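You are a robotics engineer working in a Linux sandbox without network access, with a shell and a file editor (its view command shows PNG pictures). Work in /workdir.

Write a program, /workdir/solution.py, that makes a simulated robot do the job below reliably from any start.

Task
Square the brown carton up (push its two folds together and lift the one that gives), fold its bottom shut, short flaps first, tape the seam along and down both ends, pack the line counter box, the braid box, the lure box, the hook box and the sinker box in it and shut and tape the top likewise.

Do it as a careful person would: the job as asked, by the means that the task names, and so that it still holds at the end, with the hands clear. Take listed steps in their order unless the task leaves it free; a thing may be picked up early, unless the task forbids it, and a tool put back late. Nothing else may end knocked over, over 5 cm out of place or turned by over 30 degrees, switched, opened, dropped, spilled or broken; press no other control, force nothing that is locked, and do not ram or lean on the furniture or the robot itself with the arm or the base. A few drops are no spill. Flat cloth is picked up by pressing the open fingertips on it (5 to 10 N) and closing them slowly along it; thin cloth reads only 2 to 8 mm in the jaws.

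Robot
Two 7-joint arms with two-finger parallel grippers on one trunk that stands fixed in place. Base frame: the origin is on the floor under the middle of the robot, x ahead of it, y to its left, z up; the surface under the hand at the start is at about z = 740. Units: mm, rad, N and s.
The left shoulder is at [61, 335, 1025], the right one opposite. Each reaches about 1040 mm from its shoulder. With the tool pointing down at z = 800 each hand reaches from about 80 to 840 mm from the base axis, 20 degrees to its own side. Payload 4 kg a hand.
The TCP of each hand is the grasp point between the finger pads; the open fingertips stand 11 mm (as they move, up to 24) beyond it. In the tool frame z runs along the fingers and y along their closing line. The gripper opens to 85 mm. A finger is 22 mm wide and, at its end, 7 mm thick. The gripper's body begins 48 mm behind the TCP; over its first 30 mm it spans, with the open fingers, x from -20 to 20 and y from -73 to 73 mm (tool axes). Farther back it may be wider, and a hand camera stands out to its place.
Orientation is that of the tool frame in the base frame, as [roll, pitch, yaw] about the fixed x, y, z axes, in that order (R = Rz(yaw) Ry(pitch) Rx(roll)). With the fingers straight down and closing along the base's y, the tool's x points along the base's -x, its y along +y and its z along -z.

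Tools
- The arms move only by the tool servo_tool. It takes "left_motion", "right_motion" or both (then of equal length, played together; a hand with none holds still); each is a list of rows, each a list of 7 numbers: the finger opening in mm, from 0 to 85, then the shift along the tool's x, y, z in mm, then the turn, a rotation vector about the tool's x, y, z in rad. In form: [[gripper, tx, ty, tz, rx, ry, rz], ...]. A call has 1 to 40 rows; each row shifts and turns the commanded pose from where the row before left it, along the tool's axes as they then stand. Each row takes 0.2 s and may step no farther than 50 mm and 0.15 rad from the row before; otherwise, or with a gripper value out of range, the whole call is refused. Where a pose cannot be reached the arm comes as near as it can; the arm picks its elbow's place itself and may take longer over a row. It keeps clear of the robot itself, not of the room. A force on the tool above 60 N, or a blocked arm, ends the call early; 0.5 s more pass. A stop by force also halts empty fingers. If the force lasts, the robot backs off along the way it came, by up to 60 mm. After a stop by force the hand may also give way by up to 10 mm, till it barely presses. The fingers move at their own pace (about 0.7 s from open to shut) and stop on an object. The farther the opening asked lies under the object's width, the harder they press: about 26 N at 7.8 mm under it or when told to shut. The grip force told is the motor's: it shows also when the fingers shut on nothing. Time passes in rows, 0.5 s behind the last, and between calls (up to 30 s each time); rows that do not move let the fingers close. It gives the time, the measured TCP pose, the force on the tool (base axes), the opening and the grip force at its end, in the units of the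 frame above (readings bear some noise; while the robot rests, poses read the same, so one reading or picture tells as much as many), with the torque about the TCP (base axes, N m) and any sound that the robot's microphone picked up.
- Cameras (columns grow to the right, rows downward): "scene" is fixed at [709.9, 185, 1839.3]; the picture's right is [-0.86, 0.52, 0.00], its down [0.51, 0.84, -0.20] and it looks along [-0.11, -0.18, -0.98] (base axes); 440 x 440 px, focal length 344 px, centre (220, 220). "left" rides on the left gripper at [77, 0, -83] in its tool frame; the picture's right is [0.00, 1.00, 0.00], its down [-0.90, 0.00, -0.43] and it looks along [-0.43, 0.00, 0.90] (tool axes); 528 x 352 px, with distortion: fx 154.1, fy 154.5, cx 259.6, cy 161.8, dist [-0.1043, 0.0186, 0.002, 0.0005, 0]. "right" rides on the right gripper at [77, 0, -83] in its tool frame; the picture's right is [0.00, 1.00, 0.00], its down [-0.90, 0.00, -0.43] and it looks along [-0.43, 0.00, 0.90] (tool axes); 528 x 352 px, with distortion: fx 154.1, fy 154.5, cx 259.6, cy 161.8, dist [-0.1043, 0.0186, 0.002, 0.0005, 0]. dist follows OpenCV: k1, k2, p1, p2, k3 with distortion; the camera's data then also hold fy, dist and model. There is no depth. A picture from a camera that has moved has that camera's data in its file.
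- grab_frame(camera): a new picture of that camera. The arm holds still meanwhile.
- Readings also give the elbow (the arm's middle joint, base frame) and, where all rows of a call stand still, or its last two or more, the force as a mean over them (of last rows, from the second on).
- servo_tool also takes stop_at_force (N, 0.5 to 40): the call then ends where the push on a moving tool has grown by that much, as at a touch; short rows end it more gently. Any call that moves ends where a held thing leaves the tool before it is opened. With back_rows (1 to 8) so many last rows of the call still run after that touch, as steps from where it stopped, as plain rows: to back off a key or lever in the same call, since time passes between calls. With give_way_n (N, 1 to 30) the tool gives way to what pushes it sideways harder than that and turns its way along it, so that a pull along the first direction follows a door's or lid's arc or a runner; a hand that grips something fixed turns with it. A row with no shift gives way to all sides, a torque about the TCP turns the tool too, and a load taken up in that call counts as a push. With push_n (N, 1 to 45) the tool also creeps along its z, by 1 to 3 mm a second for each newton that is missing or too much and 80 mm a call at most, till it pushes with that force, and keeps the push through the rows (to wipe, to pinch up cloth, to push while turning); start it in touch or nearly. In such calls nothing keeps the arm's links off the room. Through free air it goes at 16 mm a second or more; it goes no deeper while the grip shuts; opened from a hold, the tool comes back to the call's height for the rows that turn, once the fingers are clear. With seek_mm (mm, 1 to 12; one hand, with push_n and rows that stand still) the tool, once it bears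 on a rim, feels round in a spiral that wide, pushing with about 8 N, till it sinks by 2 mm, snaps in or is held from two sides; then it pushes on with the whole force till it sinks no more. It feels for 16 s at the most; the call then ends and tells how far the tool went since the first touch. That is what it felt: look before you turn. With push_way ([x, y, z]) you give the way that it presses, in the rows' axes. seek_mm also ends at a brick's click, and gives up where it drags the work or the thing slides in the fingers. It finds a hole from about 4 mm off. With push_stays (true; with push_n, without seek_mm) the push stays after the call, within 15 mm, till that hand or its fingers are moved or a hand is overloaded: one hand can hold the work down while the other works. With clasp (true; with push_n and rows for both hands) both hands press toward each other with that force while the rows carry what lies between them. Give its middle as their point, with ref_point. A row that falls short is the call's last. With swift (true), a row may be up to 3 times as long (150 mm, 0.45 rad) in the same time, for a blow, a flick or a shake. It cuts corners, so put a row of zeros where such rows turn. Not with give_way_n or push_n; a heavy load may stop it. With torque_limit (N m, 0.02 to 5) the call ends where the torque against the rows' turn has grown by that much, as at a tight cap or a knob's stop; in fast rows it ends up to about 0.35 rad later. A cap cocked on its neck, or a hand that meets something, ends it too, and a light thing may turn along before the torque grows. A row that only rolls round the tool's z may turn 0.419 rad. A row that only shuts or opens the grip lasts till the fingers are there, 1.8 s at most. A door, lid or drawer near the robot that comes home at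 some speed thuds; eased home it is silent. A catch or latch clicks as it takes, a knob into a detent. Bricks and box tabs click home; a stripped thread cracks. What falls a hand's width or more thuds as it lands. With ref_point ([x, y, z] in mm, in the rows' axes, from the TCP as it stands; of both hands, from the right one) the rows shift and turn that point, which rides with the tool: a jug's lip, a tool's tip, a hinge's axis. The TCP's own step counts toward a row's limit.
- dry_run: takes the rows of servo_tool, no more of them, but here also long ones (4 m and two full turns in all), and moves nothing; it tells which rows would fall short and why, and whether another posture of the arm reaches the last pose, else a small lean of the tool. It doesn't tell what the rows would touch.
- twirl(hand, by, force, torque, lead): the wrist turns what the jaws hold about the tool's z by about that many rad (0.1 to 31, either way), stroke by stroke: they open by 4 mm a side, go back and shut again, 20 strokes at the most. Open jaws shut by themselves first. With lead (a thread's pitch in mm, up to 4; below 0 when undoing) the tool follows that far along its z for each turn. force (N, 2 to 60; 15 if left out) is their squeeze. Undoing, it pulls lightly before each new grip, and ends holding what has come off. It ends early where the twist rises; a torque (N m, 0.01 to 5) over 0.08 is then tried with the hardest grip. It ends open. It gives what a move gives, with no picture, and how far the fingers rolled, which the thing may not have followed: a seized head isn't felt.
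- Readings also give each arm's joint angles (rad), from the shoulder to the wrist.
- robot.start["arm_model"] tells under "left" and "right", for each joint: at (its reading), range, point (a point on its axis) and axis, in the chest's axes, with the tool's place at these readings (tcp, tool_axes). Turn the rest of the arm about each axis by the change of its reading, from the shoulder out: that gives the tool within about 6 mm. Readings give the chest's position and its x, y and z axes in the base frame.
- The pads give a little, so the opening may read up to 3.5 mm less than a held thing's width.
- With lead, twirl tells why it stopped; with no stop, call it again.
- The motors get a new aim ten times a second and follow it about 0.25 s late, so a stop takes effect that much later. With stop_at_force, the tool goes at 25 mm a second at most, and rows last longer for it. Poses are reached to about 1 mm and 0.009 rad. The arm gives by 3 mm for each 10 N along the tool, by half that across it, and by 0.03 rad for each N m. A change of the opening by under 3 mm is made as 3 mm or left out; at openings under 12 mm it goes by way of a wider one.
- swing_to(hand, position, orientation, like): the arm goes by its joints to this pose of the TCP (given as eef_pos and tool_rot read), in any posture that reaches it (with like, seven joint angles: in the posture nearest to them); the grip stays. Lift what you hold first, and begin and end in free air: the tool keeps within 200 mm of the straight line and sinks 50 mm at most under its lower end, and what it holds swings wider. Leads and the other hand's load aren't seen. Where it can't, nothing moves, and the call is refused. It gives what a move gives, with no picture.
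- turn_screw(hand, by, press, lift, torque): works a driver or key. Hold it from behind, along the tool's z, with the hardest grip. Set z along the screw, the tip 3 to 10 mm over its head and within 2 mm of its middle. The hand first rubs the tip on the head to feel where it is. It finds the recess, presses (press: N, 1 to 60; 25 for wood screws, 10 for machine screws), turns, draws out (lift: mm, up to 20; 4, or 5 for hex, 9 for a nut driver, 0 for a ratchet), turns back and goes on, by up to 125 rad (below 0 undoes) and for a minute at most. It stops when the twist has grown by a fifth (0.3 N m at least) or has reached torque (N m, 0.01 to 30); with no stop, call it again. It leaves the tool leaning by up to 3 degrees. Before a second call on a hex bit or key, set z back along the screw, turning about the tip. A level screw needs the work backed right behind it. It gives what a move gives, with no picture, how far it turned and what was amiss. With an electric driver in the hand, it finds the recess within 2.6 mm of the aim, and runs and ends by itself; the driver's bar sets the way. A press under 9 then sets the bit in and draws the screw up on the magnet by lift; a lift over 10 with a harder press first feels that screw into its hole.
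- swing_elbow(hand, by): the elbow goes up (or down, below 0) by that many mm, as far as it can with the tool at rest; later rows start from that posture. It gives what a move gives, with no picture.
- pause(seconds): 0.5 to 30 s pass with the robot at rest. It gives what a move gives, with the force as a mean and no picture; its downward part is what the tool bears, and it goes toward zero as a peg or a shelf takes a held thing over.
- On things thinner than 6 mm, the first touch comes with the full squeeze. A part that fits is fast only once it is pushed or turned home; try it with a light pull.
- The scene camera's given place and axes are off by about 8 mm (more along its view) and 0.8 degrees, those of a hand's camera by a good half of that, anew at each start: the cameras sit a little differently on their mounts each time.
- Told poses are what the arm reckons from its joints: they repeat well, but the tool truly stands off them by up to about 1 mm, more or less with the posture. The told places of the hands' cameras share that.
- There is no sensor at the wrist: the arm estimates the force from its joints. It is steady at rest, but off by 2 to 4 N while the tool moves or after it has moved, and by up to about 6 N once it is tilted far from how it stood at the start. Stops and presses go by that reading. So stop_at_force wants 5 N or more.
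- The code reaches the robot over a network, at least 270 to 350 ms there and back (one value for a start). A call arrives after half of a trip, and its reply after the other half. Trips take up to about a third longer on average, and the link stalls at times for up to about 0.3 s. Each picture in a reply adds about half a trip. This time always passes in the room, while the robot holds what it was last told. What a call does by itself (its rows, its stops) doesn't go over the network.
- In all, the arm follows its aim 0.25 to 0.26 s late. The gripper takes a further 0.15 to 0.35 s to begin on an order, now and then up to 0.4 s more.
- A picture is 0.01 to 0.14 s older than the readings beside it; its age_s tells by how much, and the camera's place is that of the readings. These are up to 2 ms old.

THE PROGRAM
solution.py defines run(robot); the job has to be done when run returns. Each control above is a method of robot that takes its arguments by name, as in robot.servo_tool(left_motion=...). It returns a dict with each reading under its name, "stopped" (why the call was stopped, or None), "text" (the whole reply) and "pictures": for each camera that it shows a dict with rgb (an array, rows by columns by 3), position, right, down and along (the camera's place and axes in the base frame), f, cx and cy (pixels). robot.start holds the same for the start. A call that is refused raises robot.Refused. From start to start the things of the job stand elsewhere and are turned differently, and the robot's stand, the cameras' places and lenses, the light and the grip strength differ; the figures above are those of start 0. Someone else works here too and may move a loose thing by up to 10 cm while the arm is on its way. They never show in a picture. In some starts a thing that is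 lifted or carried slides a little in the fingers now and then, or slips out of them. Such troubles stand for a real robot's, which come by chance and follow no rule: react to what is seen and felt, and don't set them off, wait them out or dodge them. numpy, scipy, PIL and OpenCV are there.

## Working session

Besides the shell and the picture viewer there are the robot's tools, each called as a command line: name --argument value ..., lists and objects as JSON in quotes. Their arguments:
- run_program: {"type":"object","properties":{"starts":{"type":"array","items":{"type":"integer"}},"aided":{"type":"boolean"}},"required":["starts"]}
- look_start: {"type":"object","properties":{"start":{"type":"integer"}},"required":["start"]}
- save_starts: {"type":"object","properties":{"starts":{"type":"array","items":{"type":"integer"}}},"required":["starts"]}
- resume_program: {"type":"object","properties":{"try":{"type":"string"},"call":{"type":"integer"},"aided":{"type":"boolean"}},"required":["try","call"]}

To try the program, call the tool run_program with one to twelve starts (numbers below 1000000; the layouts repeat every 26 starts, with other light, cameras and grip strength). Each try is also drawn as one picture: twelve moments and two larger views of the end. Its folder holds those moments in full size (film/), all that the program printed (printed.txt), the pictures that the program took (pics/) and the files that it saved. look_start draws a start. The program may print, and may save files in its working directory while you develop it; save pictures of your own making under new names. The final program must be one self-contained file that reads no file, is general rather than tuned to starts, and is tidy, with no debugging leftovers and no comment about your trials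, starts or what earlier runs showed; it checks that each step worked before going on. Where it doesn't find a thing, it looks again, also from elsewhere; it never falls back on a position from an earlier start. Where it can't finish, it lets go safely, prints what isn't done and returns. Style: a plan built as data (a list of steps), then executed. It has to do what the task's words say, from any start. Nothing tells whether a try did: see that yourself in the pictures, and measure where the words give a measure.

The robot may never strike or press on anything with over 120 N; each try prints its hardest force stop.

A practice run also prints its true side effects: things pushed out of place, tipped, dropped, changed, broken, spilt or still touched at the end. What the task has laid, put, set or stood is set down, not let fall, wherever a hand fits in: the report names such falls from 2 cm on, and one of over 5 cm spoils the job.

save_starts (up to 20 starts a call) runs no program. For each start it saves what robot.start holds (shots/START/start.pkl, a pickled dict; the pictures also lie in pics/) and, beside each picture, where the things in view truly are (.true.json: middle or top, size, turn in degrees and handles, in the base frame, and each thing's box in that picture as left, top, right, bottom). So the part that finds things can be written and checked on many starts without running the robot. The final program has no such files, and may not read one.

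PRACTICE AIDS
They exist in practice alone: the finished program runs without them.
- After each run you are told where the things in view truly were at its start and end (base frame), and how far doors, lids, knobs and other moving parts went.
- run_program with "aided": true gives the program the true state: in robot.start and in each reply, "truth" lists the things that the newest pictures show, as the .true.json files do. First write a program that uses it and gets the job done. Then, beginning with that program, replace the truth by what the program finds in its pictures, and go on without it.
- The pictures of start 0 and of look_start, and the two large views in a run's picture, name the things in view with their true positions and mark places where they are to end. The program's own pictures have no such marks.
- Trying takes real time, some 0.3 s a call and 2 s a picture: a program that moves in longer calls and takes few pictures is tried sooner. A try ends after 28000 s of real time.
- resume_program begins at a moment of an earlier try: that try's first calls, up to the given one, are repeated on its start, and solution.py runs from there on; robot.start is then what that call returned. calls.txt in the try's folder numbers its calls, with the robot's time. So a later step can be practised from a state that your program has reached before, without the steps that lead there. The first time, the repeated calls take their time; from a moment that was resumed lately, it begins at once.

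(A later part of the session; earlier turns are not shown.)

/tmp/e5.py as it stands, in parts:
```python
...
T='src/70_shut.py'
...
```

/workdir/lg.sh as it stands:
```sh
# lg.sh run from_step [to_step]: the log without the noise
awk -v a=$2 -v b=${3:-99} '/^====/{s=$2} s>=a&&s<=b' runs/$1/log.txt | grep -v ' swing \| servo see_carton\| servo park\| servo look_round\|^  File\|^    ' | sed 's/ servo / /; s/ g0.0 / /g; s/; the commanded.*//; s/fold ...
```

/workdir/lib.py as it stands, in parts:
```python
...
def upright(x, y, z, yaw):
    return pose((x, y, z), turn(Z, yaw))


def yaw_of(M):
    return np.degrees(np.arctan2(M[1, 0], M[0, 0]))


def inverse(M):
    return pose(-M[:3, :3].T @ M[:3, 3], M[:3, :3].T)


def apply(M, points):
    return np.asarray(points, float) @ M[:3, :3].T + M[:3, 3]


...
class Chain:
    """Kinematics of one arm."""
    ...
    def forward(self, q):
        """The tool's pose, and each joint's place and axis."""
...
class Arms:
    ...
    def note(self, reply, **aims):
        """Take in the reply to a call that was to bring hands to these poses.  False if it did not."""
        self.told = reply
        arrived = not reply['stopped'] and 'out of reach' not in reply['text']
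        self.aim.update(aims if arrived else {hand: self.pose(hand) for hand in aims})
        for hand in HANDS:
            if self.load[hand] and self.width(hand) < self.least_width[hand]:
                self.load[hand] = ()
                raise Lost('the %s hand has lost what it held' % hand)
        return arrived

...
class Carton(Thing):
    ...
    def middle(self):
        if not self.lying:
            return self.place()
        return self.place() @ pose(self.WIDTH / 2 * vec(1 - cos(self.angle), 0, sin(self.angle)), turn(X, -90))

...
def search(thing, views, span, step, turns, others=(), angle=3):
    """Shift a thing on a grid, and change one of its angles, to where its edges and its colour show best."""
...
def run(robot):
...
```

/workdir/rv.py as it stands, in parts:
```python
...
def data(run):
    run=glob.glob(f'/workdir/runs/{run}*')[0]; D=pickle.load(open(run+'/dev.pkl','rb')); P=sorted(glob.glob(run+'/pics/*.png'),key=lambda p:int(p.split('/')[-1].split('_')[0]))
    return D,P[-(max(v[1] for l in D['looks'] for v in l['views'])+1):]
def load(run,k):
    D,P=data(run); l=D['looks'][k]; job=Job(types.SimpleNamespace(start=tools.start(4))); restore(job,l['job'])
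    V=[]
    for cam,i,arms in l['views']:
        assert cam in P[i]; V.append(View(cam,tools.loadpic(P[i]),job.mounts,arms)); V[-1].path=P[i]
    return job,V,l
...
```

run_program --starts '[0,2,11,16]' --aided true

```text
start 0: the program ran to its end; ended at 1240 s after 589 calls; force stops 0; side effects: none; picture: runs/044_start0/film.png
truly, at the start (base frame, mm): line counter box middle [600.0, -205.0, 760.0], turned 102.0 degrees; brown carton inside top [731.0, 266.0, 818.0], turned -151.0 degrees; braid box middle [676.0, -33.0, 758.0], turned -44.0 degrees; lure box middle [444.0, -69.0, 754.0], turned -107.0 degrees; hook box middle [491.0, 42.0, 752.0], turned -137.0 degrees; sinker box middle [410.0, 55.0, 754.0], turned -139.0 degrees; brown carton back bottom flap middle [579.0, 231.0, 751.0], turned to 0.0 degrees (shut 90.0, open 0.0); brown carton front bottom flap middle [710.0, 304.0, 742.0], turned to 0.0 degrees (shut 90.0, open 0.0); brown carton left bottom flap middle [742.0, 318.0, 748.0], turned to 0.0 degrees (shut 90.0, open 0.0); brown carton back wall middle [623.0, 153.0, 751.0], turned to 178.0 degrees (shut 90.0, open 0.0); brown carton back top flap middle [666.0, 76.0, 751.0], turned to 0.0 degrees (shut 90.0, open 0.0); brown carton left wall middle [784.0, 244.0, 748.0], turned to 2.0 degrees (shut 90.0, open 0.0)
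truly, at the end (base frame, mm): brown carton middle [692.0, 191.0, 792.0], turned -70.0 degrees; brown carton left wall middle [583.0, 266.0, 792.0], turned to 87.5 degrees (shut 90.0, open 0.0); brown carton left top flap middle [597.0, 231.0, 839.0], turned to 90.0 degrees (shut 90.0, open 0.0)
truly, parts that move: brown carton back bottom flap turns from 90 (shut) to 0 (open) degrees: 0 at the start, -2.5 to 90.3 on the way, 90 at the end; brown carton front bottom flap turns from 90 (shut) to 0 (open) degrees: 0 at the start, 0 to 90.2 on the way, 90 at the end; brown carton left bottom flap turns from 90 (shut) to 0 (open) degrees: 0 at the start, 0 to 132.7 on the way, 89.7 at the end; brown carton back wall turns from 90 (shut) to 0 (open) degrees: 178 at the start, 45 to 178 on the way, 92.5 at the end; brown carton back top flap turns from 90 (shut) to 0 (open) degrees: 0 at the start, -1.5 to 90.6 on the way, 90.3 at the end; brown carton left wall turns from 90 (shut) to 0 (open) degrees: 2 at the start, 2 to 135 on the way, 87.5 at the end; brown carton left top flap turns from 90 (shut) to 0 (open) degrees: 0 at the start, 0 to 134.3 on the way, 90 at the end; brown carton front top flap turns from 90 (shut) to 0 (open) degrees: 0 at the start, 0 to 90.3 on the way, 90.3 at the end
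done 18

start 2: the program ran to its end; ended at 797 s after 388 calls; force stops 0; side effects: pc carton is still touched; pc carton left bottom is still touched; pc carton front bottom is still touched; picture: runs/044_start2/film.png
truly, at the start (base frame, mm): line counter box middle [602.0, -220.0, 760.0], turned 145.0 degrees; brown carton inside top [688.0, 91.0, 818.0], turned -165.0 degrees; braid box middle [455.0, -205.0, 758.0], turned 139.0 degrees; lure box middle [347.0, -116.0, 754.0], turned -54.0 degrees; hook box middle [671.0, -170.0, 752.0], turned 112.0 degrees; sinker box middle [396.0, -31.0, 754.0], turned 51.0 degrees; brown carton back bottom flap middle [531.0, 96.0, 751.0], turned to 0.0 degrees (shut 90.0, open 0.0); brown carton back wall middle [554.0, 10.0, 751.0], turned to 178.0 degrees (shut 90.0, open 0.0); brown carton front bottom flap middle [676.0, 134.0, 742.0], turned to 0.0 degrees (shut 90.0, open 0.0); brown carton left bottom flap middle [711.0, 139.0, 748.0], turned to 0.0 degrees (shut 90.0, open 0.0); brown carton left wall middle [733.0, 57.0, 748.0], turned to 2.0 degrees (shut 90.0, open 0.0); brown carton back top flap middle [576.0, -76.0, 751.0], turned to 0.0 degrees (shut 90.0, open 0.0); brown carton front top flap middle [721.0, -38.0, 742.0], turned to 0.0 degrees (shut 90.0, open 0.0); brown carton left top flap middle [754.0, -26.0, 748.0], turned to 0.0 degrees (shut 90.0, open 0.0)
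truly, at the end (base frame, mm): brown carton middle [511.0, 163.0, 866.0], turned -117.0 degrees; line counter box middle [602.0, -220.0, 760.0], turned 145.0 degrees; brown carton inside top [579.0, 128.0, 911.0], turned -117.0 degrees; braid box middle [455.0, -205.0, 758.0], turned 139.0 degrees; lure box middle [347.0, -116.0, 754.0], turned -54.0 degrees; hook box middle [671.0, -170.0, 752.0], turned 112.0 degrees; sinker box middle [396.0, -31.0, 754.0], turned 51.0 degrees; brown carton left bottom flap middle [613.0, 193.0, 912.0], turned to 92.2 degrees (shut 90.0, open 0.0); brown carton back bottom flap middle [628.0, 103.0, 948.0], turned to 36.1 degrees (shut 90.0, open 0.0); brown carton front bottom flap middle [545.0, 146.0, 918.0], turned to 89.0 degrees (shut 90.0, open 0.0); brown carton left wall middle [631.0, 227.0, 866.0], turned to 90.1 degrees (shut 90.0, open 0.0); brown carton back wall middle [648.0, 93.0, 866.0], turned to 89.9 degrees (shut 90.0, open 0.0); brown carton right bottom flap middle [545.0, 63.0, 913.0], turned to 89.6 degrees (shut 90.0, open 0.0); brown carton left top flap middle [631.0, 227.0, 782.0], turned to 0.0 degrees (shut 90.0, open 0.0); brown carton back top flap middle [646.0, 94.0, 778.0], turned to 2.8 degrees (shut 90.0, open 0.0); brown carton front top flap middle [511.0, 163.0, 778.0], turned to -0.2 degrees (shut 90.0, open 0.0)
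truly, parts that move: brown carton back bottom flap turns from 90 (shut) to 0 (open) degrees: 0 at the start, -2.6 to 74.2 on the way, 36.1 at the end; brown carton back wall turns from 90 (shut) to 0 (open) degrees: 178 at the start, 45 to 178 on the way, 89.9 at the end; brown carton front bottom flap turns from 90 (shut) to 0 (open) degrees: 0 at the start, 0 to 90.3 on the way, 89 at the end; brown carton left bottom flap turns from 90 (shut) to 0 (open) degrees: 0 at the start, 0 to 134.2 on the way, 92.2 at the end; brown carton left wall turns from 90 (shut) to 0 (open) degrees: 2 at the start, 2 to 135 on the way, 90.1 at the end; brown carton back top flap turns from 90 (shut) to 0 (open) degrees: 0 at the start, -0.2 to 4.4 on the way, 2.8 at the end; brown carton front top flap turns from 90 (shut) to 0 (open) degrees: 0 at the start, -0.2 to 7.5 on the way, -0.2 at the end; brown carton left top flap turns from 90 (shut) to 0 (open) degrees: 0 at the start, 0 to 0 on the way, 0 at the end
FAILED step 7 Trouble('the left arm finds no way to [ 886.  158.  842.]')

start 11: the program ran to its end; ended at 1076 s after 537 calls; force stops 0; side effects: none; picture: runs/044_start11/film.png
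truly, at the start (base frame, mm): line counter box middle [621.0, -297.0, 760.0], turned -73.0 degrees; brown carton inside top [709.0, 170.0, 818.0], turned -140.0 degrees; braid box middle [675.0, -180.0, 758.0], turned -44.0 degrees; lure box middle [551.0, -141.0, 754.0], turned -142.0 degrees; hook box middle [462.0, -108.0, 752.0], turned -120.0 degrees; sinker box middle [440.0, -23.0, 754.0], turned 41.0 degrees; brown carton back bottom flap middle [566.0, 108.0, 751.0], turned to 0.0 degrees (shut 90.0, open 0.0); brown carton front bottom flap middle [681.0, 204.0, 742.0], turned to 0.0 degrees (shut 90.0, open 0.0); brown carton back wall middle [622.0, 40.0, 751.0], turned to 178.0 degrees (shut 90.0, open 0.0); brown carton left bottom flap middle [710.0, 223.0, 748.0], turned to 0.0 degrees (shut 90.0, open 0.0); brown carton left wall middle [765.0, 158.0, 748.0], turned to 2.0 degrees (shut 90.0, open 0.0); brown carton back top flap middle [679.0, -29.0, 751.0], turned to 0.0 degrees (shut 90.0, open 0.0); brown carton front top flap middle [794.0, 67.0, 742.0], turned to 0.0 degrees (shut 90.0, open 0.0); brown carton left top flap middle [819.0, 92.0, 748.0], turned to 0.0 degrees (shut 90.0, open 0.0)
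truly, at the end (base frame, mm): brown carton middle [711.0, 54.0, 792.0], turned -97.0 degrees; line counter box middle [677.0, 9.0, 767.0], turned -97.0 degrees; brown carton inside top [634.0, 64.0, 748.0], turned -97.0 degrees; braid box middle [659.0, 106.0, 765.0], turned -96.0 degrees; lure box middle [606.0, 24.0, 779.0], turned 81.0 degrees; hook box middle [505.0, -124.0, 752.0], turned -74.0 degrees; sinker box middle [440.0, -23.0, 754.0], turned 41.0 degrees; brown carton right top flap middle [621.0, -51.0, 877.0], turned to -0.0 degrees (shut 90.0, open 0.0); brown carton right wall middle [621.0, -51.0, 792.0], turned to 87.5 degrees (shut 90.0, open 0.0); brown carton back top flap middle [557.0, 67.0, 881.0], turned to -1.3 degrees (shut 90.0, open 0.0); brown carton right bottom flap middle [624.0, -13.0, 746.0], turned to 89.9 degrees (shut 90.0, open 0.0); brown carton back wall middle [557.0, 67.0, 792.0], turned to 92.5 degrees (shut 90.0, open 0.0); brown carton back bottom flap middle [595.0, 62.0, 742.0], turned to 90.2 degrees (shut 90.0, open 0.0); brown carton front top flap middle [710.0, 54.0, 881.0], turned to 0.7 degrees (shut 90.0, open 0.0); brown carton front bottom flap middle [673.0, 59.0, 742.0], turned to 90.1 degrees (shut 90.0, open 0.0); brown carton left bottom flap middle [644.0, 133.0, 746.0], turned to 89.9 degrees (shut 90.0, open 0.0)
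truly, parts that move: brown carton back bottom flap turns from 90 (shut) to 0 (open) degrees: 0 at the start, -2.7 to 90.3 on the way, 90.2 at the end; brown carton front bottom flap turns from 90 (shut) to 0 (open) degrees: 0 at the start, 0 to 90.5 on the way, 90.1 at the end; brown carton back wall turns from 90 (shut) to 0 (open) degrees: 178 at the start, 45 to 178 on the way, 92.5 at the end; brown carton left bottom flap turns from 90 (shut) to 0 (open) degrees: 0 at the start, 0 to 133.6 on the way, 89.9 at the end; brown carton left wall turns from 90 (shut) to 0 (open) degrees: 2 at the start, 2 to 135 on the way, 87.5 at the end; brown carton back top flap turns from 90 (shut) to 0 (open) degrees: 0 at the start, -4.8 to 3.8 on the way, -1.3 at the end; brown carton front top flap turns from 90 (shut) to 0 (open) degrees: 0 at the start, 0 to 4.4 on the way, 0.7 at the end; brown carton left top flap turns from 90 (shut) to 0 (open) degrees: 0 at the start, 0 to 0 on the way, -0 at the end
FAILED step 12 Trouble('the hook box cannot be packed')

start 16: the program ran to its end; ended at 1224 s after 554 calls; force stops 0; side effects: none; picture: runs/044_start16/film.png
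truly, at the start (base frame, mm): line counter box middle [618.0, -315.0, 760.0], turned 16.0 degrees; brown carton inside top [669.0, 212.0, 818.0], turned -132.0 degrees; braid box middle [558.0, -195.0, 758.0], turned 166.0 degrees; lure box middle [756.0, -175.0, 754.0], turned 39.0 degrees; hook box middle [480.0, -125.0, 752.0], turned -115.0 degrees; sinker box middle [424.0, -63.0, 754.0], turned -69.0 degrees; brown carton back bottom flap middle [536.0, 130.0, 751.0], turned to 0.0 degrees (shut 90.0, open 0.0); brown carton front bottom flap middle [636.0, 241.0, 742.0], turned to 0.0 degrees (shut 90.0, open 0.0); brown carton left bottom flap middle [663.0, 265.0, 748.0], turned to 0.0 degrees (shut 90.0, open 0.0); brown carton back wall middle [602.0, 71.0, 751.0], turned to 178.0 degrees (shut 90.0, open 0.0); brown carton back top flap middle [668.0, 11.0, 751.0], turned to 0.0 degrees (shut 90.0, open 0.0); brown carton left wall middle [726.0, 208.0, 748.0], turned to 2.0 degrees (shut 90.0, open 0.0); brown carton front top flap middle [768.0, 122.0, 742.0], turned to 0.0 degrees (shut 90.0, open 0.0); brown carton left top flap middle [789.0, 151.0, 748.0], turned to 0.0 degrees (shut 90.0, open 0.0)
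truly, at the end (base frame, mm): brown carton middle [701.0, 79.0, 792.0], turned -90.0 degrees
truly, parts that move: brown carton back bottom flap turns from 90 (shut) to 0 (open) degrees: 0 at the start, -2.6 to 90.3 on the way, 90 at the end; brown carton front bottom flap turns from 90 (shut) to 0 (open) degrees: 0 at the start, 0 to 90.4 on the way, 90 at the end; brown carton left bottom flap turns from 90 (shut) to 0 (open) degrees: 0 at the start, 0 to 132.9 on the way, 89.7 at the end; brown carton back wall turns from 90 (shut) to 0 (open) degrees: 178 at the start, 45 to 178 on the way, 92.5 at the end; brown carton back top flap turns from 90 (shut) to 0 (open) degrees: 0 at the start, -4.6 to 90.3 on the way, 89.9 at the end; brown carton left wall turns from 90 (shut) to 0 (open) degrees: 2 at the start, 2 to 135 on the way, 87.5 at the end; brown carton front top flap turns from 90 (shut) to 0 (open) degrees: 0 at the start, 0 to 90.3 on the way, 90.3 at the end; brown carton left top flap turns from 90 (shut) to 0 (open) degrees: 0 at the start, 0 to 134.9 on the way, 90 at the end
done 18
```

```bash
cd /workdir; cat > an.py <<'P'
# an.py run...: the oddities of runs
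import sys,re,glob
for r in sys.argv[1:]:
  for d in sorted(glob.glob(f'runs/{r}*')):
    print('##',d[5:],open(d+'/printed.txt').read().strip().split('\n')[-1][:100]); step=0; T={}; t=0; out=[]; ref={}
    for l in open(d+'/log.txt'):
        l=re.sub(r' q\[[^]]*\]','',l.rstrip()).replace(' servo','').replace('stopped in ','').replace('the force on the tool changed','force').replace(' g0.0','')
        if l.startswith('===='): step=int(l.split()[1]); T[step]=t; continue
        m=re.match(r'\d+ (\d+)s',l)
        if m: t=int(m.group(1))
        F=[sum(int(x)**2 for x in f)**.5 for f in re.findall(r' F (-?\d+) (-?\d+) (-?\d+)',l)]
        if 'REFUSED' in l or ' dry ' in l: ref[step]=ref.get(step,0)+1; continue
        e=re.search(r'SEE (?!carton|held).*err \[([^]]*)\]',l); big=e and max(abs(float(x)) for x in e.group(1).split()[:4])>5
        c=re.search(r'SEE carton.*err \[([^]]*)\]',l); badc=c and (max(abs(float(x)) for x in c.group(1).split())>4 or 'BAD' in l and step not in (7,16))
        if 'STOP' in l or badc or big or 'FAIL' in l or 'False' in l or 'thud' in l or 'out of reach' in l or (F and max(F)>(26 if step==3 else 17)) or re.search(r'SEE held #\d+ [a-z ]+ None',l): out.append('%d| %s'%(step,l.strip()[:135]))
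    k=sorted(T); print('  secs',' '.join('%d:%d'%(a,(T[b] if b else t)-T[a]) for a,b in zip(k,k[1:]+[None])),'refused',ref)
    print('\n'.join(out[:14]+(['...']+out[-3:] if len(out)>17 else out[14:])))
P
python an.py 044
```

```text
## 044_start0 done 18
  secs 0:53 1:61 2:27 3:109 4:44 5:53 6:100 7:125 8:56 9:128 10:70 11:45 12:57 13:40 14:51 15:91 16:118 17:0 18:12 refused {7: 1}
3| 71 161s pop_open L 744 379 790 F 20 19 1 g50.8 R 472 103 775 F -20 -19 1 g50.0
3| 90 201s overbend R 526 156 894 F -2 -1 2 g55.3 STOP 20 row 10 (right hand): the held thing left the tool
8| SEE carton #35  0s a0.48  611 148 111 | 88 76 85 81 85 err [-0.7 -1.  -0.3] | 1 -14 -5 -8 -5 tilt 0 BAD
9| 307 721s sweep L 626 120 805 F -0 1 2 STOP 8 row 7 (left hand): force
9| SEE inside #50 line counter box False 32 8 at -51 -31 -23 -0 err [-0.1 -2.4  1.  -0.   0. ]
9| 321 737s sweep L 628 119 805 F 2 3 3 STOP 8 row 7 (left hand): force
9| SEE inside #53 line counter box False 34 14 at -51 -31 -23 -0 err [ 0.2 -1.4  1.  -0.   0. ]
9| 335 753s sweep L 628 120 805 F 0 3 2 STOP 8 row 7 (left hand): force
9| SEE inside #56 line counter box False 41 11 at -51 -31 -23 -0 err [ 0.2 -1.4  1.  -0.   0. ]
10| SEE carton #66  0s a0.41  620 162 108 | 92 3 1 2 1 err [ 1.7  4.6  0.7] | -1 3 2 2 -0 tilt 0
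11| SEE carton #68  0s a0.44  620 160 109 | 91 1 0 3 0 err [ 0.6  4.8  0.8] | -1 1 2 3 -1 tilt 0
12| SEE inside #83 hook box False 21 9 at 62 25 -33 0 err [ 0.4 -0.4  0.   0.6  0. ]
## 044_start11 FAILED step 12 Trouble('the hook box cannot be packed')
  secs 0:43 1:56 2:28 3:119 4:41 5:54 6:105 7:128 8:54 9:79 10:127 11:57 12:184 refused {}
3| 87 191s overbend R 566 18 897 F 1 -1 -1 g55.2 STOP 20 row 9 (right hand): the held thing left the tool;
4| SEE carton #14  0s a0.44  543 -8 49 | 95 0 0 0 0 err [-24.    0.8  -0.1] | 10 0 0 0 0 tilt 0 BAD
4| SEE carton #15  0s a0.45  541 -10 49 | 96 0 0 0 0 err [-27.2   1.2  -0.3] | 10 0 0 0 0 tilt 0 BAD
4| SEE carton #16  1s a0.42  621 43 85 | 94 -1 2 1 2 err [-12.9   0.8  -0.1] | 10 -1 2 1 2 tilt 0 BAD
5| SEE carton #17  1s a0.43  622 46 85 | 91 0 3 4 2 err [-9.9  0.9 -0.1] | 7 -0 3 4 2 tilt 0 BAD
8| SEE carton #35  1s a0.49  613 59 90 | 87 75 85 80 84 err [ 0.  -0.8 -0.2] | -0 -15 -5 -10 -6 tilt 0 BAD
9| SEE inside #47 line counter box False 17 0 at -45 -46 -24 -2 err [ 0.8  4.4  1.1 -1.1  0. ]
10| 338 794s sweep L 624 102 802 F -1 1 1 STOP 9 row 8 (left hand): force
10| 352 815s sweep L 624 101 802 F -0 1 2 STOP 9 row 8 (left hand): force
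10| 366 831s sweep L 623 102 802 F -1 2 4 STOP 9 row 8 (left hand): force
11| 399 886s set_box_in L 610 24 799 F -0 1 1 g37.5 STOP 15 row 15 (left hand): force
11| SEE inside #72 lure box False 27 4 at -40 22 -30 0 err [ -0.2  -0.5 -17.    2.1  20. ]
## 044_start16 done 18
  secs 0:42 1:52 2:27 3:110 4:50 5:53 6:94 7:136 8:55 9:78 10:83 11:43 12:47 13:39 14:53 15:94 16:132 17:22 18:14 refused {}
8| SEE carton #34  0s a0.48  590 36 85 | 87 79 88 84 88 err [-0.7  0.1 -0.2] | -1 -11 -2 -6 -2 tilt 0 BAD
9| SEE inside #46 line counter box False 50 1 at -51 -48 -25 1 err [ 0.6  2.1  1.2  1.2  0. ]
10| SEE inside #54 braid box False 39 9 at 46 -13 -26 -0 err [-6.   0.8  1.   0.2  0. ]
10| SEE inside #57 braid box False 20 2 at 48 -45 -26 1 err [-5.8  4.5  1.2  0.2  0. ]
11| SEE inside #65 lure box False 63 3 at -37 17 -30 0 err [ 1.4 -0.8  1.   0.3  0. ]
12| SEE inside #73 hook box False 34 0 at 60 25 -32 0 err [-3.7 -2.4  1.   0.5  0. ]
13| SEE inside #81 sinker box False 49 4 at -4 22 -2 -0 err [-4.2 -1.9  3.  -2.9  4. ]
## 044_start2 FAILED step 7 Trouble('the left arm finds no way to [ 886.  158.  842.]')
  secs 0:41 1:53 2:22 3:107 4:51 5:53 6:92 7:376 refused {7: 46}
3| 87 175s overbend R 542 -10 892 F -2 -1 1 g57.1 STOP 20 row 10 (right hand): the held thing left the tool
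6| 158 369s fold_long_flaps L 642 80 955 F -1 0 20
6| 159 400s pause fold_long_flaps L 642 80 955 F -1 0 19 R 596 14 942 F 1 2 2
6| 160 416s pause fold_long_flaps L 642 80 955 F -1 0 19 R 596 14 942 F 0 1 2
7| 237 584s hold_flaps R 625 128 943 F 1 -1 24
7| 249 599s hold_flaps R 625 128 944 F 0 -2 24
7| 261 615s hold_flaps R 624 132 943 F 1 -4 24
```

```bash
cd /workdir; W=150 bash lg.sh 044_start2 5 6; W=150 bash lg.sh 044_start2 7 7 | grep -v REFUSED | head -30
```

```text
==== 5 fold the short flaps of the bottom
  SEE carton #16  1s a0.52  620 80 90 | 86 1 0 2 3 err [ 0.8  0.5  0.2] | -0 1 0 2 3 tilt 0 
130 294s fold R 620 -80 993 F -1 -2 0 
  SEE carton #17  1s a0.50  619 79 90 | 86 2 1 2 2 err [ 0.5  1.4  0. ] | 0 2 1 2 2 tilt 0 
134 302s fold L 619 146 904 F 1 -2 3 R 618 13 905 F 0 2 3 
135 322s pause fold L 619 146 904 F 1 -2 3 R 618 13 904 F 0 2 3 
136 327s fold L 619 149 1045 F -1 -2 -1 R 619 11 1046 F -1 -0 -1 
  SEE carton #18  3s a0.56  619 77 89 | 89 81 2 76 1 err [ 0.2  1.1  0. ] | 0 -1 2 -2 1 tilt 0 
==== 6 fold the long flaps of the bottom
  SEE carton #19  1s a0.56  619 77 89 | 89 80 3 77 1 err [ 0.1  1.1 -0.1] | 0 -1 2 -2 1 tilt 0 
144 338s fold L 664 89 1017 F -0 -1 0 g85.1 
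146 341s fold R 521 6 1034 F 1 -1 -0 
  SEE carton #20  1s a0.61  619 77 89 | 89 81 3 77 -2 err [ 0.3  1.   0.1] | 0 -0 2 -1 -2 tilt 0 
150 347s fold L 665 77 907 F -0 1 3 g85.1 
151 353s fold R 598 15 946 F -0 1 7 
152 355s fold L 664 89 1018 F -0 -1 -2 g85.1 
  SEE carton #21  2s a0.55  627 78 90 | 89 89 87 90 -1 err [-0.1  0.7 -0.1] | 1 -1 -1 0 -1 tilt 0 
157 362s fold L 723 81 1036 F -0 -0 -1 
158 369s fold L 642 80 955 F -1 0 20 
159 400s pause fold L 642 80 955 F -1 0 19 R 596 14 942 F 1 2 2 
160 416s pause fold L 642 80 955 F -1 0 19 R 596 14 942 F 0 1 2 
161 419s fold L 676 82 1042 F 0 -1 -1 R 563 -6 1040 F -0 1 -1 
  SEE carton #22  3s a0.65  604 78 96 | 88 88 52 87 42 err [ 0.9  0.2 -0.2] | 1 -1 -1 -2 -1 tilt 0 
==== 7 tape the bottom
  SEE carton #23  2s a0.65  603 77 96 | 88 87 52 87 41 err [ 0.3  1.1  0.1] | 0 -1 -1 -2 -2 tilt 0 
174 449s hold_flaps R 606 118 930 F 2 1 7 
  SEE carton #24  2s a0.57  601 78 98 | 87 87 89 90 93 err [-0.1 -0.1  0.4] | -0 -5 1 0 51 tilt 0 BAD
  SEE tape gun #25  0s a68 24 [1037.3   52.4  -44.1] 
183 463s take_gun L 918 128 807 F -2 -1 1 g60.8 
184 465s take_gun L 948 97 774 F -1 -1 0 g60.5 
185 468s take_gun L 948 97 774 F -2 -1 2 g22.4 
  SEE held #26 tape gun [ 0.2 -3.6  2.9 -2.4  0.1 -0.2] 75 6 None
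187 474s take_gun L 876 167 924 F -1 -1 -5 g22.4 
189 480s run_tape L 622 -109 1098 F -0 0 -4 g22.1 
  SEE carton #27  0s a0.53  603 79 97 | 87 86 89 90 93 err [ 0.7 -1.  -0.1] | -0 -7 0 -0 51 tilt 0 BAD
  SEE held #28 tape gun [ 2.4 -1.9  2.9 -2.5  0.4 -0. ] 69 1 None
194 491s run_tape L 609 -13 1132 F -1 -2 3 g22.1 
195 493s run_tape R 469 102 958 F 1 1 0 
196 501s run_tape L 570 293 1080 F -1 -2 3 g22.1 
197 504s run_tape R 593 16 953 F -1 0 0 
198 506s run_tape R 593 17 933 F -2 0 10 
  SEE carton #29  0s a0.39  602 96 101 | 90 86 92 81 92 err [ 0.8 -0.5  1.8] | -3 -4 1 -9 57 tilt 0 BAD
202 516s run_tape L 549 344 1017 F -1 3 -5 g22.1 
203 518s run_tape L 552 324 1032 F 0 4 -5 g22.1 
204 520s run_tape L 555 311 1042 F -1 7 -3 g22.1 
205 521s run_tape L 557 299 1049 F -2 7 -2 g22.1 
206 523s run_tape L 560 288 1057 F -2 10 2 g22.1 
207 526s run_tape L 547 350 1089 F -0 -1 -6 g22.1 
209 532s lay_gun_down L 876 167 925 F 0 -0 -5 g22.1 
  SEE held #30 tape gun [ 0.2 -3.8  3.  -2.3  0.2 -0.3] 72 7 None
211 537s lay_gun_down L 945 99 783 F -0 -1 -3 g22.1 
212 538s lay_gun_down L 947 97 774 F 0 -1 -3 g22.1 
213 540s let_go L 948 96 775 F 1 0 0 g59.9 
```

```bash
cd /workdir; W=130 bash lg.sh 044_start2 7 7 | tail -n +31 | cut -c1-130 | head -40; grep -c REFUSED runs/044_start2/log.txt; grep REFUSED runs/044_start2/log.txt | cut -c1-170 | sed -n '1,6p;44,46p'; grep -h "SEE carton" <(bash lg.sh 044_start0 6 6) <(bash lg.sh 044_start11 6 6) <(bash lg.sh 044_start16 6 6) | cut -c26-60
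```

```text
214 542s lay_gun_down L 886 157 843 F -0 0 -1 g59.9 
  SEE tape gun #31  0s a69 24 [1034.7   47.8  -46. ] 
217 545s tape_seam R 481 61 1014 F 0 1 -0 
219 550s taped L 519 370 946 F 1 -0 -0 g59.9 
221 554s taped R 630 -191 941 F -0 -0 1 
  SEE carton #32  3s a0.43  607 90 74 | 87 86 93 83 89 err [-1.7 -0.7  0.5] | -0 -3 39 -5 55 tilt 0 BAD
  SEE carton #34  2s a0.62  606 91 73 | 87 88 52 87 34 err [-1.1 -0.1  0.3] | -0 -1 -2 -2 -0 tilt 0 
237 584s hold_flaps R 625 128 943 F 1 -1 24 
  SEE carton #35  2s a0.49  594 95 73 | 87 87 77 83 76 err [-0.8  1.3  0.2] | -0 -2 -0 -5 42 tilt 1 BAD
241 590s hold_flaps R 625 128 1020 F 3 1 -3 
  SEE carton #36  2s a0.60  604 93 71 | 87 88 48 84 33 err [-0.7  0.8  0.2] | -0 -0 -5 -5 -1 tilt 0 
248 596s hold_flaps R 624 129 1020 F 3 1 -1 
249 599s hold_flaps R 625 128 944 F 0 -2 24 
  SEE carton #37  2s a0.57  593 97 71 | 86 88 75 87 93 err [-0.4 -0.6 -0.1] | -1 -2 -2 -2 60 tilt 0 BAD
253 605s hold_flaps R 623 129 1021 F 1 2 -3 
  SEE carton #38  2s a0.61  602 97 68 | 86 87 47 87 33 err [ 0.8  0.6  0. ] | -2 -2 -6 -1 -1 tilt 0 
260 611s hold_flaps R 623 132 1020 F 2 1 -0 
261 615s hold_flaps R 624 132 943 F 1 -4 24 
  SEE carton #39  2s a0.52  590 102 68 | 86 88 83 85 93 err [-0.3 -0.1 -0.5] | -1 -2 7 -4 59 tilt 0 BAD
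266 622s take_gun L 886 157 842 F -0 -0 -1 g59.9 
  SEE tape gun #40  0s a69 23 [1035.2   48.7  -45.5] 
269 624s take_gun L 915 125 807 F -1 0 1 g59.9 
270 626s take_gun L 947 95 775 F 0 -1 0 g59.9 
271 629s take_gun L 946 94 775 F -0 -1 3 g22.1 
  SEE held #41 tape gun [-0.4 -3.6  1.7 -2.3  0.  -0.3] 75 6 None
273 635s take_gun L 876 166 924 F 0 -1 -4 g22.1 
275 641s run_tape L 515 -70 1098 F 1 0 -4 g22.1 
  SEE carton #42  0s a0.53  589 103 69 | 86 90 78 86 94 err [-0.3  0.2  0. ] | -1 1 1 -3 60 tilt 0 BAD
  SEE held #43 tape gun [ 1.5 -1.1  1.4 -2.   0.1  0. ] 68 3 None
280 652s run_tape L 550 18 1132 F -1 -1 3 g22.1 
281 654s run_tape R 481 188 957 F 3 1 -1 
282 662s run_tape L 662 306 1081 F 0 -1 4 g22.1 
283 665s run_tape R 550 54 952 F 1 1 -0 
284 667s run_tape R 551 54 934 F 0 -1 10 
  SEE carton #44  0s a0.38  594 110 69 | 89 91 79 85 85 err [ 1.7  0.4  0.5] | -3 1 -11 -5 51 tilt 0 BAD
288 676s run_tape L 677 350 1018 F 3 4 -6 g22.1 
289 678s run_tape L 671 331 1033 F 2 2 -6 g22.1 
290 680s run_tape L 665 318 1043 F 2 5 -3 g22.1 
291 682s run_tape L 662 307 1050 F 2 5 -4 g22.1 
292 683s run_tape L 657 296 1058 F 3 7 -1 g22.1 
1
323 swing_to REFUSED it found no way there; nothing moved 830 386 1257 -94 119 -144 127 -109 37 -71
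6  621 151 105 | 89 81 1 78 0 err [
6  620 149 105 | 89 81 0 77 1 err [
4  626 152 106 | 87 91 91 90 1 err 
8  615 149 110 | 88 90 53 88 50 err
2  622 55 85 | 89 80 2 79 1 err [-0
1  623 55 84 | 89 80 2 80 2 err [-0
5  629 55 85 | 88 96 89 96 2 err [-
9  618 58 89 | 87 87 53 87 51 err [
1  601 35 79 | 90 80 2 79 1 err [-0
5  601 35 79 | 90 81 1 79 -0 err [-
0  607 35 81 | 87 92 92 95 -1 err [
1  594 36 84 | 88 89 54 89 50 err [
```

```bash
cd /workdir; grep -n "dry\|REFUSED" runs/044_start2/log.txt | cut -c1-150 | sed -n '1,5p;44,46p'; Q=1 W=175 bash lg.sh 044_start2 7 7 | grep -v " dry " | tail -14; grep -v " dry " runs/044_start2/log.txt | grep "^3[0-9][0-9] " | tail -8 | cut -c1-150
```

```text
205:323 swing_to REFUSED it found no way there; nothing moved 830 386 1257 -94 119 -144 127 -109 37 -71
210:328 dry row 2, 3 (row 2: the arm would meet the other arm; short by 20.0 mm an
212:330 dry row 3, 4 (row 3: the arm would meet the other arm; short by 20.0 mm an
214:332 dry row 3, 4 (row 3: the arm would meet the other arm; short by 20.0 mm an
215:333 dry row 2, 3 (row 2: the arm would meet the other arm; short by 20.0 mm an
265:385 dry row 4, 5 (row 4: the arm would meet the other arm; short by 20.0 mm an
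266:386 dry row 4, 5 (row 4: the arm would meet the other arm; short by 20.0 mm an
267:387 dry row 4, 5 (row 4: the arm would meet the other arm; short by 20.0 mm an
303 707s tape_seam R 478 147 1012 F 2 1 -1 q[123 98 -23 121 144 166 -222] 
305 710s taped L 627 388 971 F -0 -1 -0 g60.5 q[-85 126 -146 96 50 156 142] 
307 716s taped R 467 -150 937 F -0 2 2 q[212 -78 187 233 241 -7 -131] 
  SEE carton #47  0s a0.47  583 125 62 | 90 91 74 85 91 err [ 0.3  0.3 -0.1] | -0 4 21 -2 55 tilt 0 BAD
  SEE carton #49  2s a0.66  582 125 62 | 90 86 52 86 36 err [-0.   1.1 -0.1] | -1 -1 -1 -2 -0 tilt 0 
319 732s hold_flaps R 607 158 1019 F 2 0 0 q[126 119 40 70 98 143 -182] 
320 736s hold_flaps R 606 160 929 F 1 0 5 q[127 131 40 73 96 138 -195] 
  SEE carton #50  2s a0.51  579 129 62 | 90 83 88 86 90 err [ 1.1  0.3 -0.6] | -0 -8 -0 -3 54 tilt 0 BAD
323 swing_to REFUSED it found no way there; nothing moved 830 386 1257 -94 119 -144 127 -109 37 -71
339 764s take_gun L 867 162 1151 F 1 -2 1 g60.5 q[-22 106 -129 48 -251 -111 -258] 
372 787s take_gun L 867 162 1152 F 1 0 0 g60.5 q[-22 107 -136 48 -244 -113 -260] 
Traceback (most recent call last):
<run_path>.Trouble: the left arm finds no way to [ 886.  158.  842.]

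348 773s swing take_gun L 887 158 1022 F -0 -1 -1 g60.5 q[-31 122 -131 74 -242 -84 -260] 
360 779s swing take_gun L 886 158 842 F 0 -1 1 g60.5 q[-36 144 -122 93 -234 -53 -257] 
362 781s swing take_gun L 886 158 932 F -1 -1 -1 g60.5 q[-35 131 -126 87 -239 -67 -259] 
364 783s swing take_gun L 886 158 1022 F 1 -1 -1 g60.5 q[-31 122 -133 74 -240 -85 -261] 
372 787s servo take_gun L 867 162 1152 F 1 0 0 g60.5 q[-22 107 -136 48 -244 -113 -260] 
377 791s swing take_gun L 887 158 841 F 0 -1 1 g60.5 q[-36 145 -124 92 -232 -55 -257] 
379 793s swing take_gun L 887 158 932 F 0 -2 -2 g60.5 q[-35 132 -127 87 -237 -68 -261] 
381 795s swing take_gun L 887 158 1022 F 0 -1 -1 g60.5 q[-31 122 -134 74 -238 -86 -262] 
```

```bash
cd /workdir; cat > z.py <<'P'
from rv import *
def rel(run,look,name,hand,call):
    D,P=data(run); t=D['looks'][look]['truth'][name]; l=[x for x in open(glob.glob(f'runs/{run}*')[0]+'/log.txt') if x.startswith('%d '%call)][0]
    q=np.array(re.search(r'q\[([^]]*)\]',l).group(1).split(),float)/100; p=np.array(re.search(r' [LR] (\S+ \S+ \S+)',l).group(1).split(),float)
    M=Chain(D['states'][9]['model'],hand).forward(q)[0]; M[:3,3]=p; job,V,_=load(run,look); W=job.carton.middle(); B=inverse(W)@upright(*t['centre'],t['yaw']); H=inverse(W)@M
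    print(run,name,'box',B[:3,3],'yaw %.0f tilt %s'%(yaw_of(B),t.get('tilt')),'tcp',H[:3,3],'tip',apply(H,(0,0,22)),'z',100*H[:3,2],'x',100*H[:3,0],'flaps',job.carton.flaps)
rel('044_start0',53,'line counter box','left',321)
import subprocess
P
python z.py; W=150 bash lg.sh 044_start0 9 9 | tail -n +8 | head -12; W=150 bash lg.sh 044_start11 10 12 | grep -v "SEE carton" | tail -n +10 | head -52
```

```text
044_start0 line counter box box [-50.9 -29.7 -23.7] yaw -0 tilt 0 tcp [-42.2   6.5  13.2] tip [-42.    6.9  -8.8] z [   0.9    1.7 -100. ] x [100.   -0.9   0.9] flaps [2.3 1.1 1.8 2.8]
265 658s take_box R 602 -205 783 F 0 0 3 g68.4 
266 660s take_box R 602 -205 873 F -1 0 1 g68.4 
  SEE carton #40  0s a0.60  621 162 109 | 93 4 0 1 2 err [ 0.9 -0.4  0.1] | 1 4 -1 1 0 tilt 0 
  SEE line counter box #41  1s a80 40 [ 665.  -148.   104.1] err [-0.3 -1.   0.   0.1  0. ]
276 668s take_box R 664 -148 873 F -1 -0 1 g68.4 
  SEE line counter box #42  0s a78 46 [ 665.6 -147.8  103.9] err [-0.2 -1.7  0.  -0.1  0. ]
279 670s take_box R 666 -148 818 F 0 1 1 g68.4 
280 673s take_box R 666 -148 783 F 0 0 1 g68.4 
281 675s take_box R 666 -148 784 F -0 -0 1 g51.1 
  SEE held #43 line counter box [-0.7 -1.9 -3.8  0.   0.1  0.3] 77 13 [-0.2 -0.3 -0.5]
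283 678s take_box R 666 -148 873 F 0 1 -1 g51.1 
285 681s set_box_in R 652 121 972 F -1 1 -2 g51.1 
317 757s set_box_in R 653 105 972 F 0 -0 -3 g51.2 
  SEE held #53 braid box [ 1.4  0.5 -2.6  0.4 -0.1  2.1] 73 75 [-0.2  0.7 -0.9]
322 762s set_box_in R 652 107 866 F 2 -2 -4 g51.2 
323 766s set_box_in R 651 107 796 F 1 0 -3 g51.2 
324 769s let_go R 651 107 796 F 1 -0 -2 g59.5 
325 771s set_box_in R 651 107 971 F 2 -1 -4 g59.5 
  SEE inside #55 braid box True 69 16 at 46 -21 -25 1 err [-0.2  0.6  1.   0.5  0. ]
333 786s sweep L 636 105 963 F -1 -0 -0 
337 791s sweep L 623 102 826 F 1 1 -1 
338 794s sweep L 624 102 802 F -1 1 1 STOP 9 stopped in row 8 (left hand): the force on the tool changed 
339 796s sweep L 638 101 964 F -0 0 -1 
  SEE inside #58 braid box True 60 15 at 47 -21 -26 1 err [-1.9 -1.3  1.   0.4  0. ]
347 807s sweep L 638 100 963 F -0 1 -1 
351 812s sweep L 624 101 826 F 1 0 0 
352 815s sweep L 624 101 802 F -0 1 2 STOP 9 stopped in row 8 (left hand): the force on the tool changed 
353 817s sweep L 638 102 963 F -2 -0 -2 
  SEE inside #61 braid box True 60 14 at 47 -20 -26 1 err [-2.2 -1.2  1.  -1.   0. ]
361 823s sweep L 637 101 964 F -1 -1 -2 
365 828s sweep L 623 102 826 F 1 -1 -0 
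366 831s sweep L 623 102 802 F -1 2 4 STOP 9 stopped in row 8 (left hand): the force on the tool changed 
367 834s sweep L 637 101 964 F -0 0 -1 
  SEE inside #64 braid box True 60 13 at 47 -20 -26 1 err [-2.3 -1.   1.  -0.4  0. ]
==== 11 pack the lure box
  SEE lure box #66  0s a69 66 [ 549.8 -141.2   37.2] err [-1.1  0.5  0.  -0.8  0. ]
  SEE lure box #67  0s a79 63 [ 551.  -143.3   37.4] err [-1.4 -1.9  0.  -0.6  0. ]
387 864s take_box L 551 -144 809 F 0 -0 0 g53.5 
388 866s take_box L 551 -143 774 F 0 -0 2 g53.5 
389 868s take_box L 551 -143 774 F 0 -0 2 g37.2 
  SEE held #68 lure box [-1.   1.9 -1.2  0.1 -0.   0.8] 82 72 [-0.9  0.4 -0.5]
391 871s take_box L 551 -144 864 F -0 0 0 g37.2 
393 877s set_box_in L 612 24 972 F 0 0 0 g37.2 
  SEE held #70 lure box [-1.9 -0.  -1.6  0.1  0.2 -0.5] 81 81 [-1.1 -0.1 -0.1]
398 882s set_box_in L 611 24 858 F 0 1 0 g37.2 
399 886s set_box_in L 610 24 799 F -0 1 1 g37.5 STOP 15 stopped in row 15 (left hand): the force on the tool changed
400 889s let_go L 610 24 799 F 0 1 0 g44.8 
401 891s set_box_in L 610 23 973 F -1 1 -1 g44.8 
  SEE inside #72 lure box False 27 4 at -40 22 -30 0 err [ -0.2  -0.5 -17.    2.1  20. ]
==== 12 pack the hook box
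  SEE hook box #74  0s a62 64 [ 462.1 -108.7   60.5] err [-0.6 -0.4  0.   0.5  0. ]
415 908s take_box L 463 -109 865 F 0 1 -0 g53.5 
  SEE hook box #75  0s a76 65 [ 462.9 -110.    60. ] err [-1.3 -1.8  0.  -0.   0. ]
418 911s take_box L 463 -110 809 F 0 1 0 g53.5 
419 913s take_box L 464 -111 774 F -0 0 1 g53.5 
420 916s take_box L 464 -111 774 F -1 0 2 g37.5 
  SEE held #76 hook box [ 1.2 -1.6 -1.5  0.1 -0.  -1.6] 78 69 [ 0.7  0.2 -0.2]
422 918s take_box L 463 -110 864 F -0 0 -2 g37.5 
424 920s hand_over L 462 -109 864 F 1 -0 -0 g37.5 
425 925s hand_over L 462 -109 776 F 1 0 1 g37.5 
426 927s let_go L 462 -109 776 F 0 1 1 g53.5 
427 929s hand_over L 462 -109 866 F 0 1 -1 g53.5 
  SEE hook box #78  0s a67 70 [ 462.8 -108.2  105.4] err [-0.4 -0.7  0.   0.4  0. ]
  SEE hook box #79  0s a75 54 [ 461.5 -108.4  105.4] err [-0.3  0.6  0.   0.4  0. ]
```

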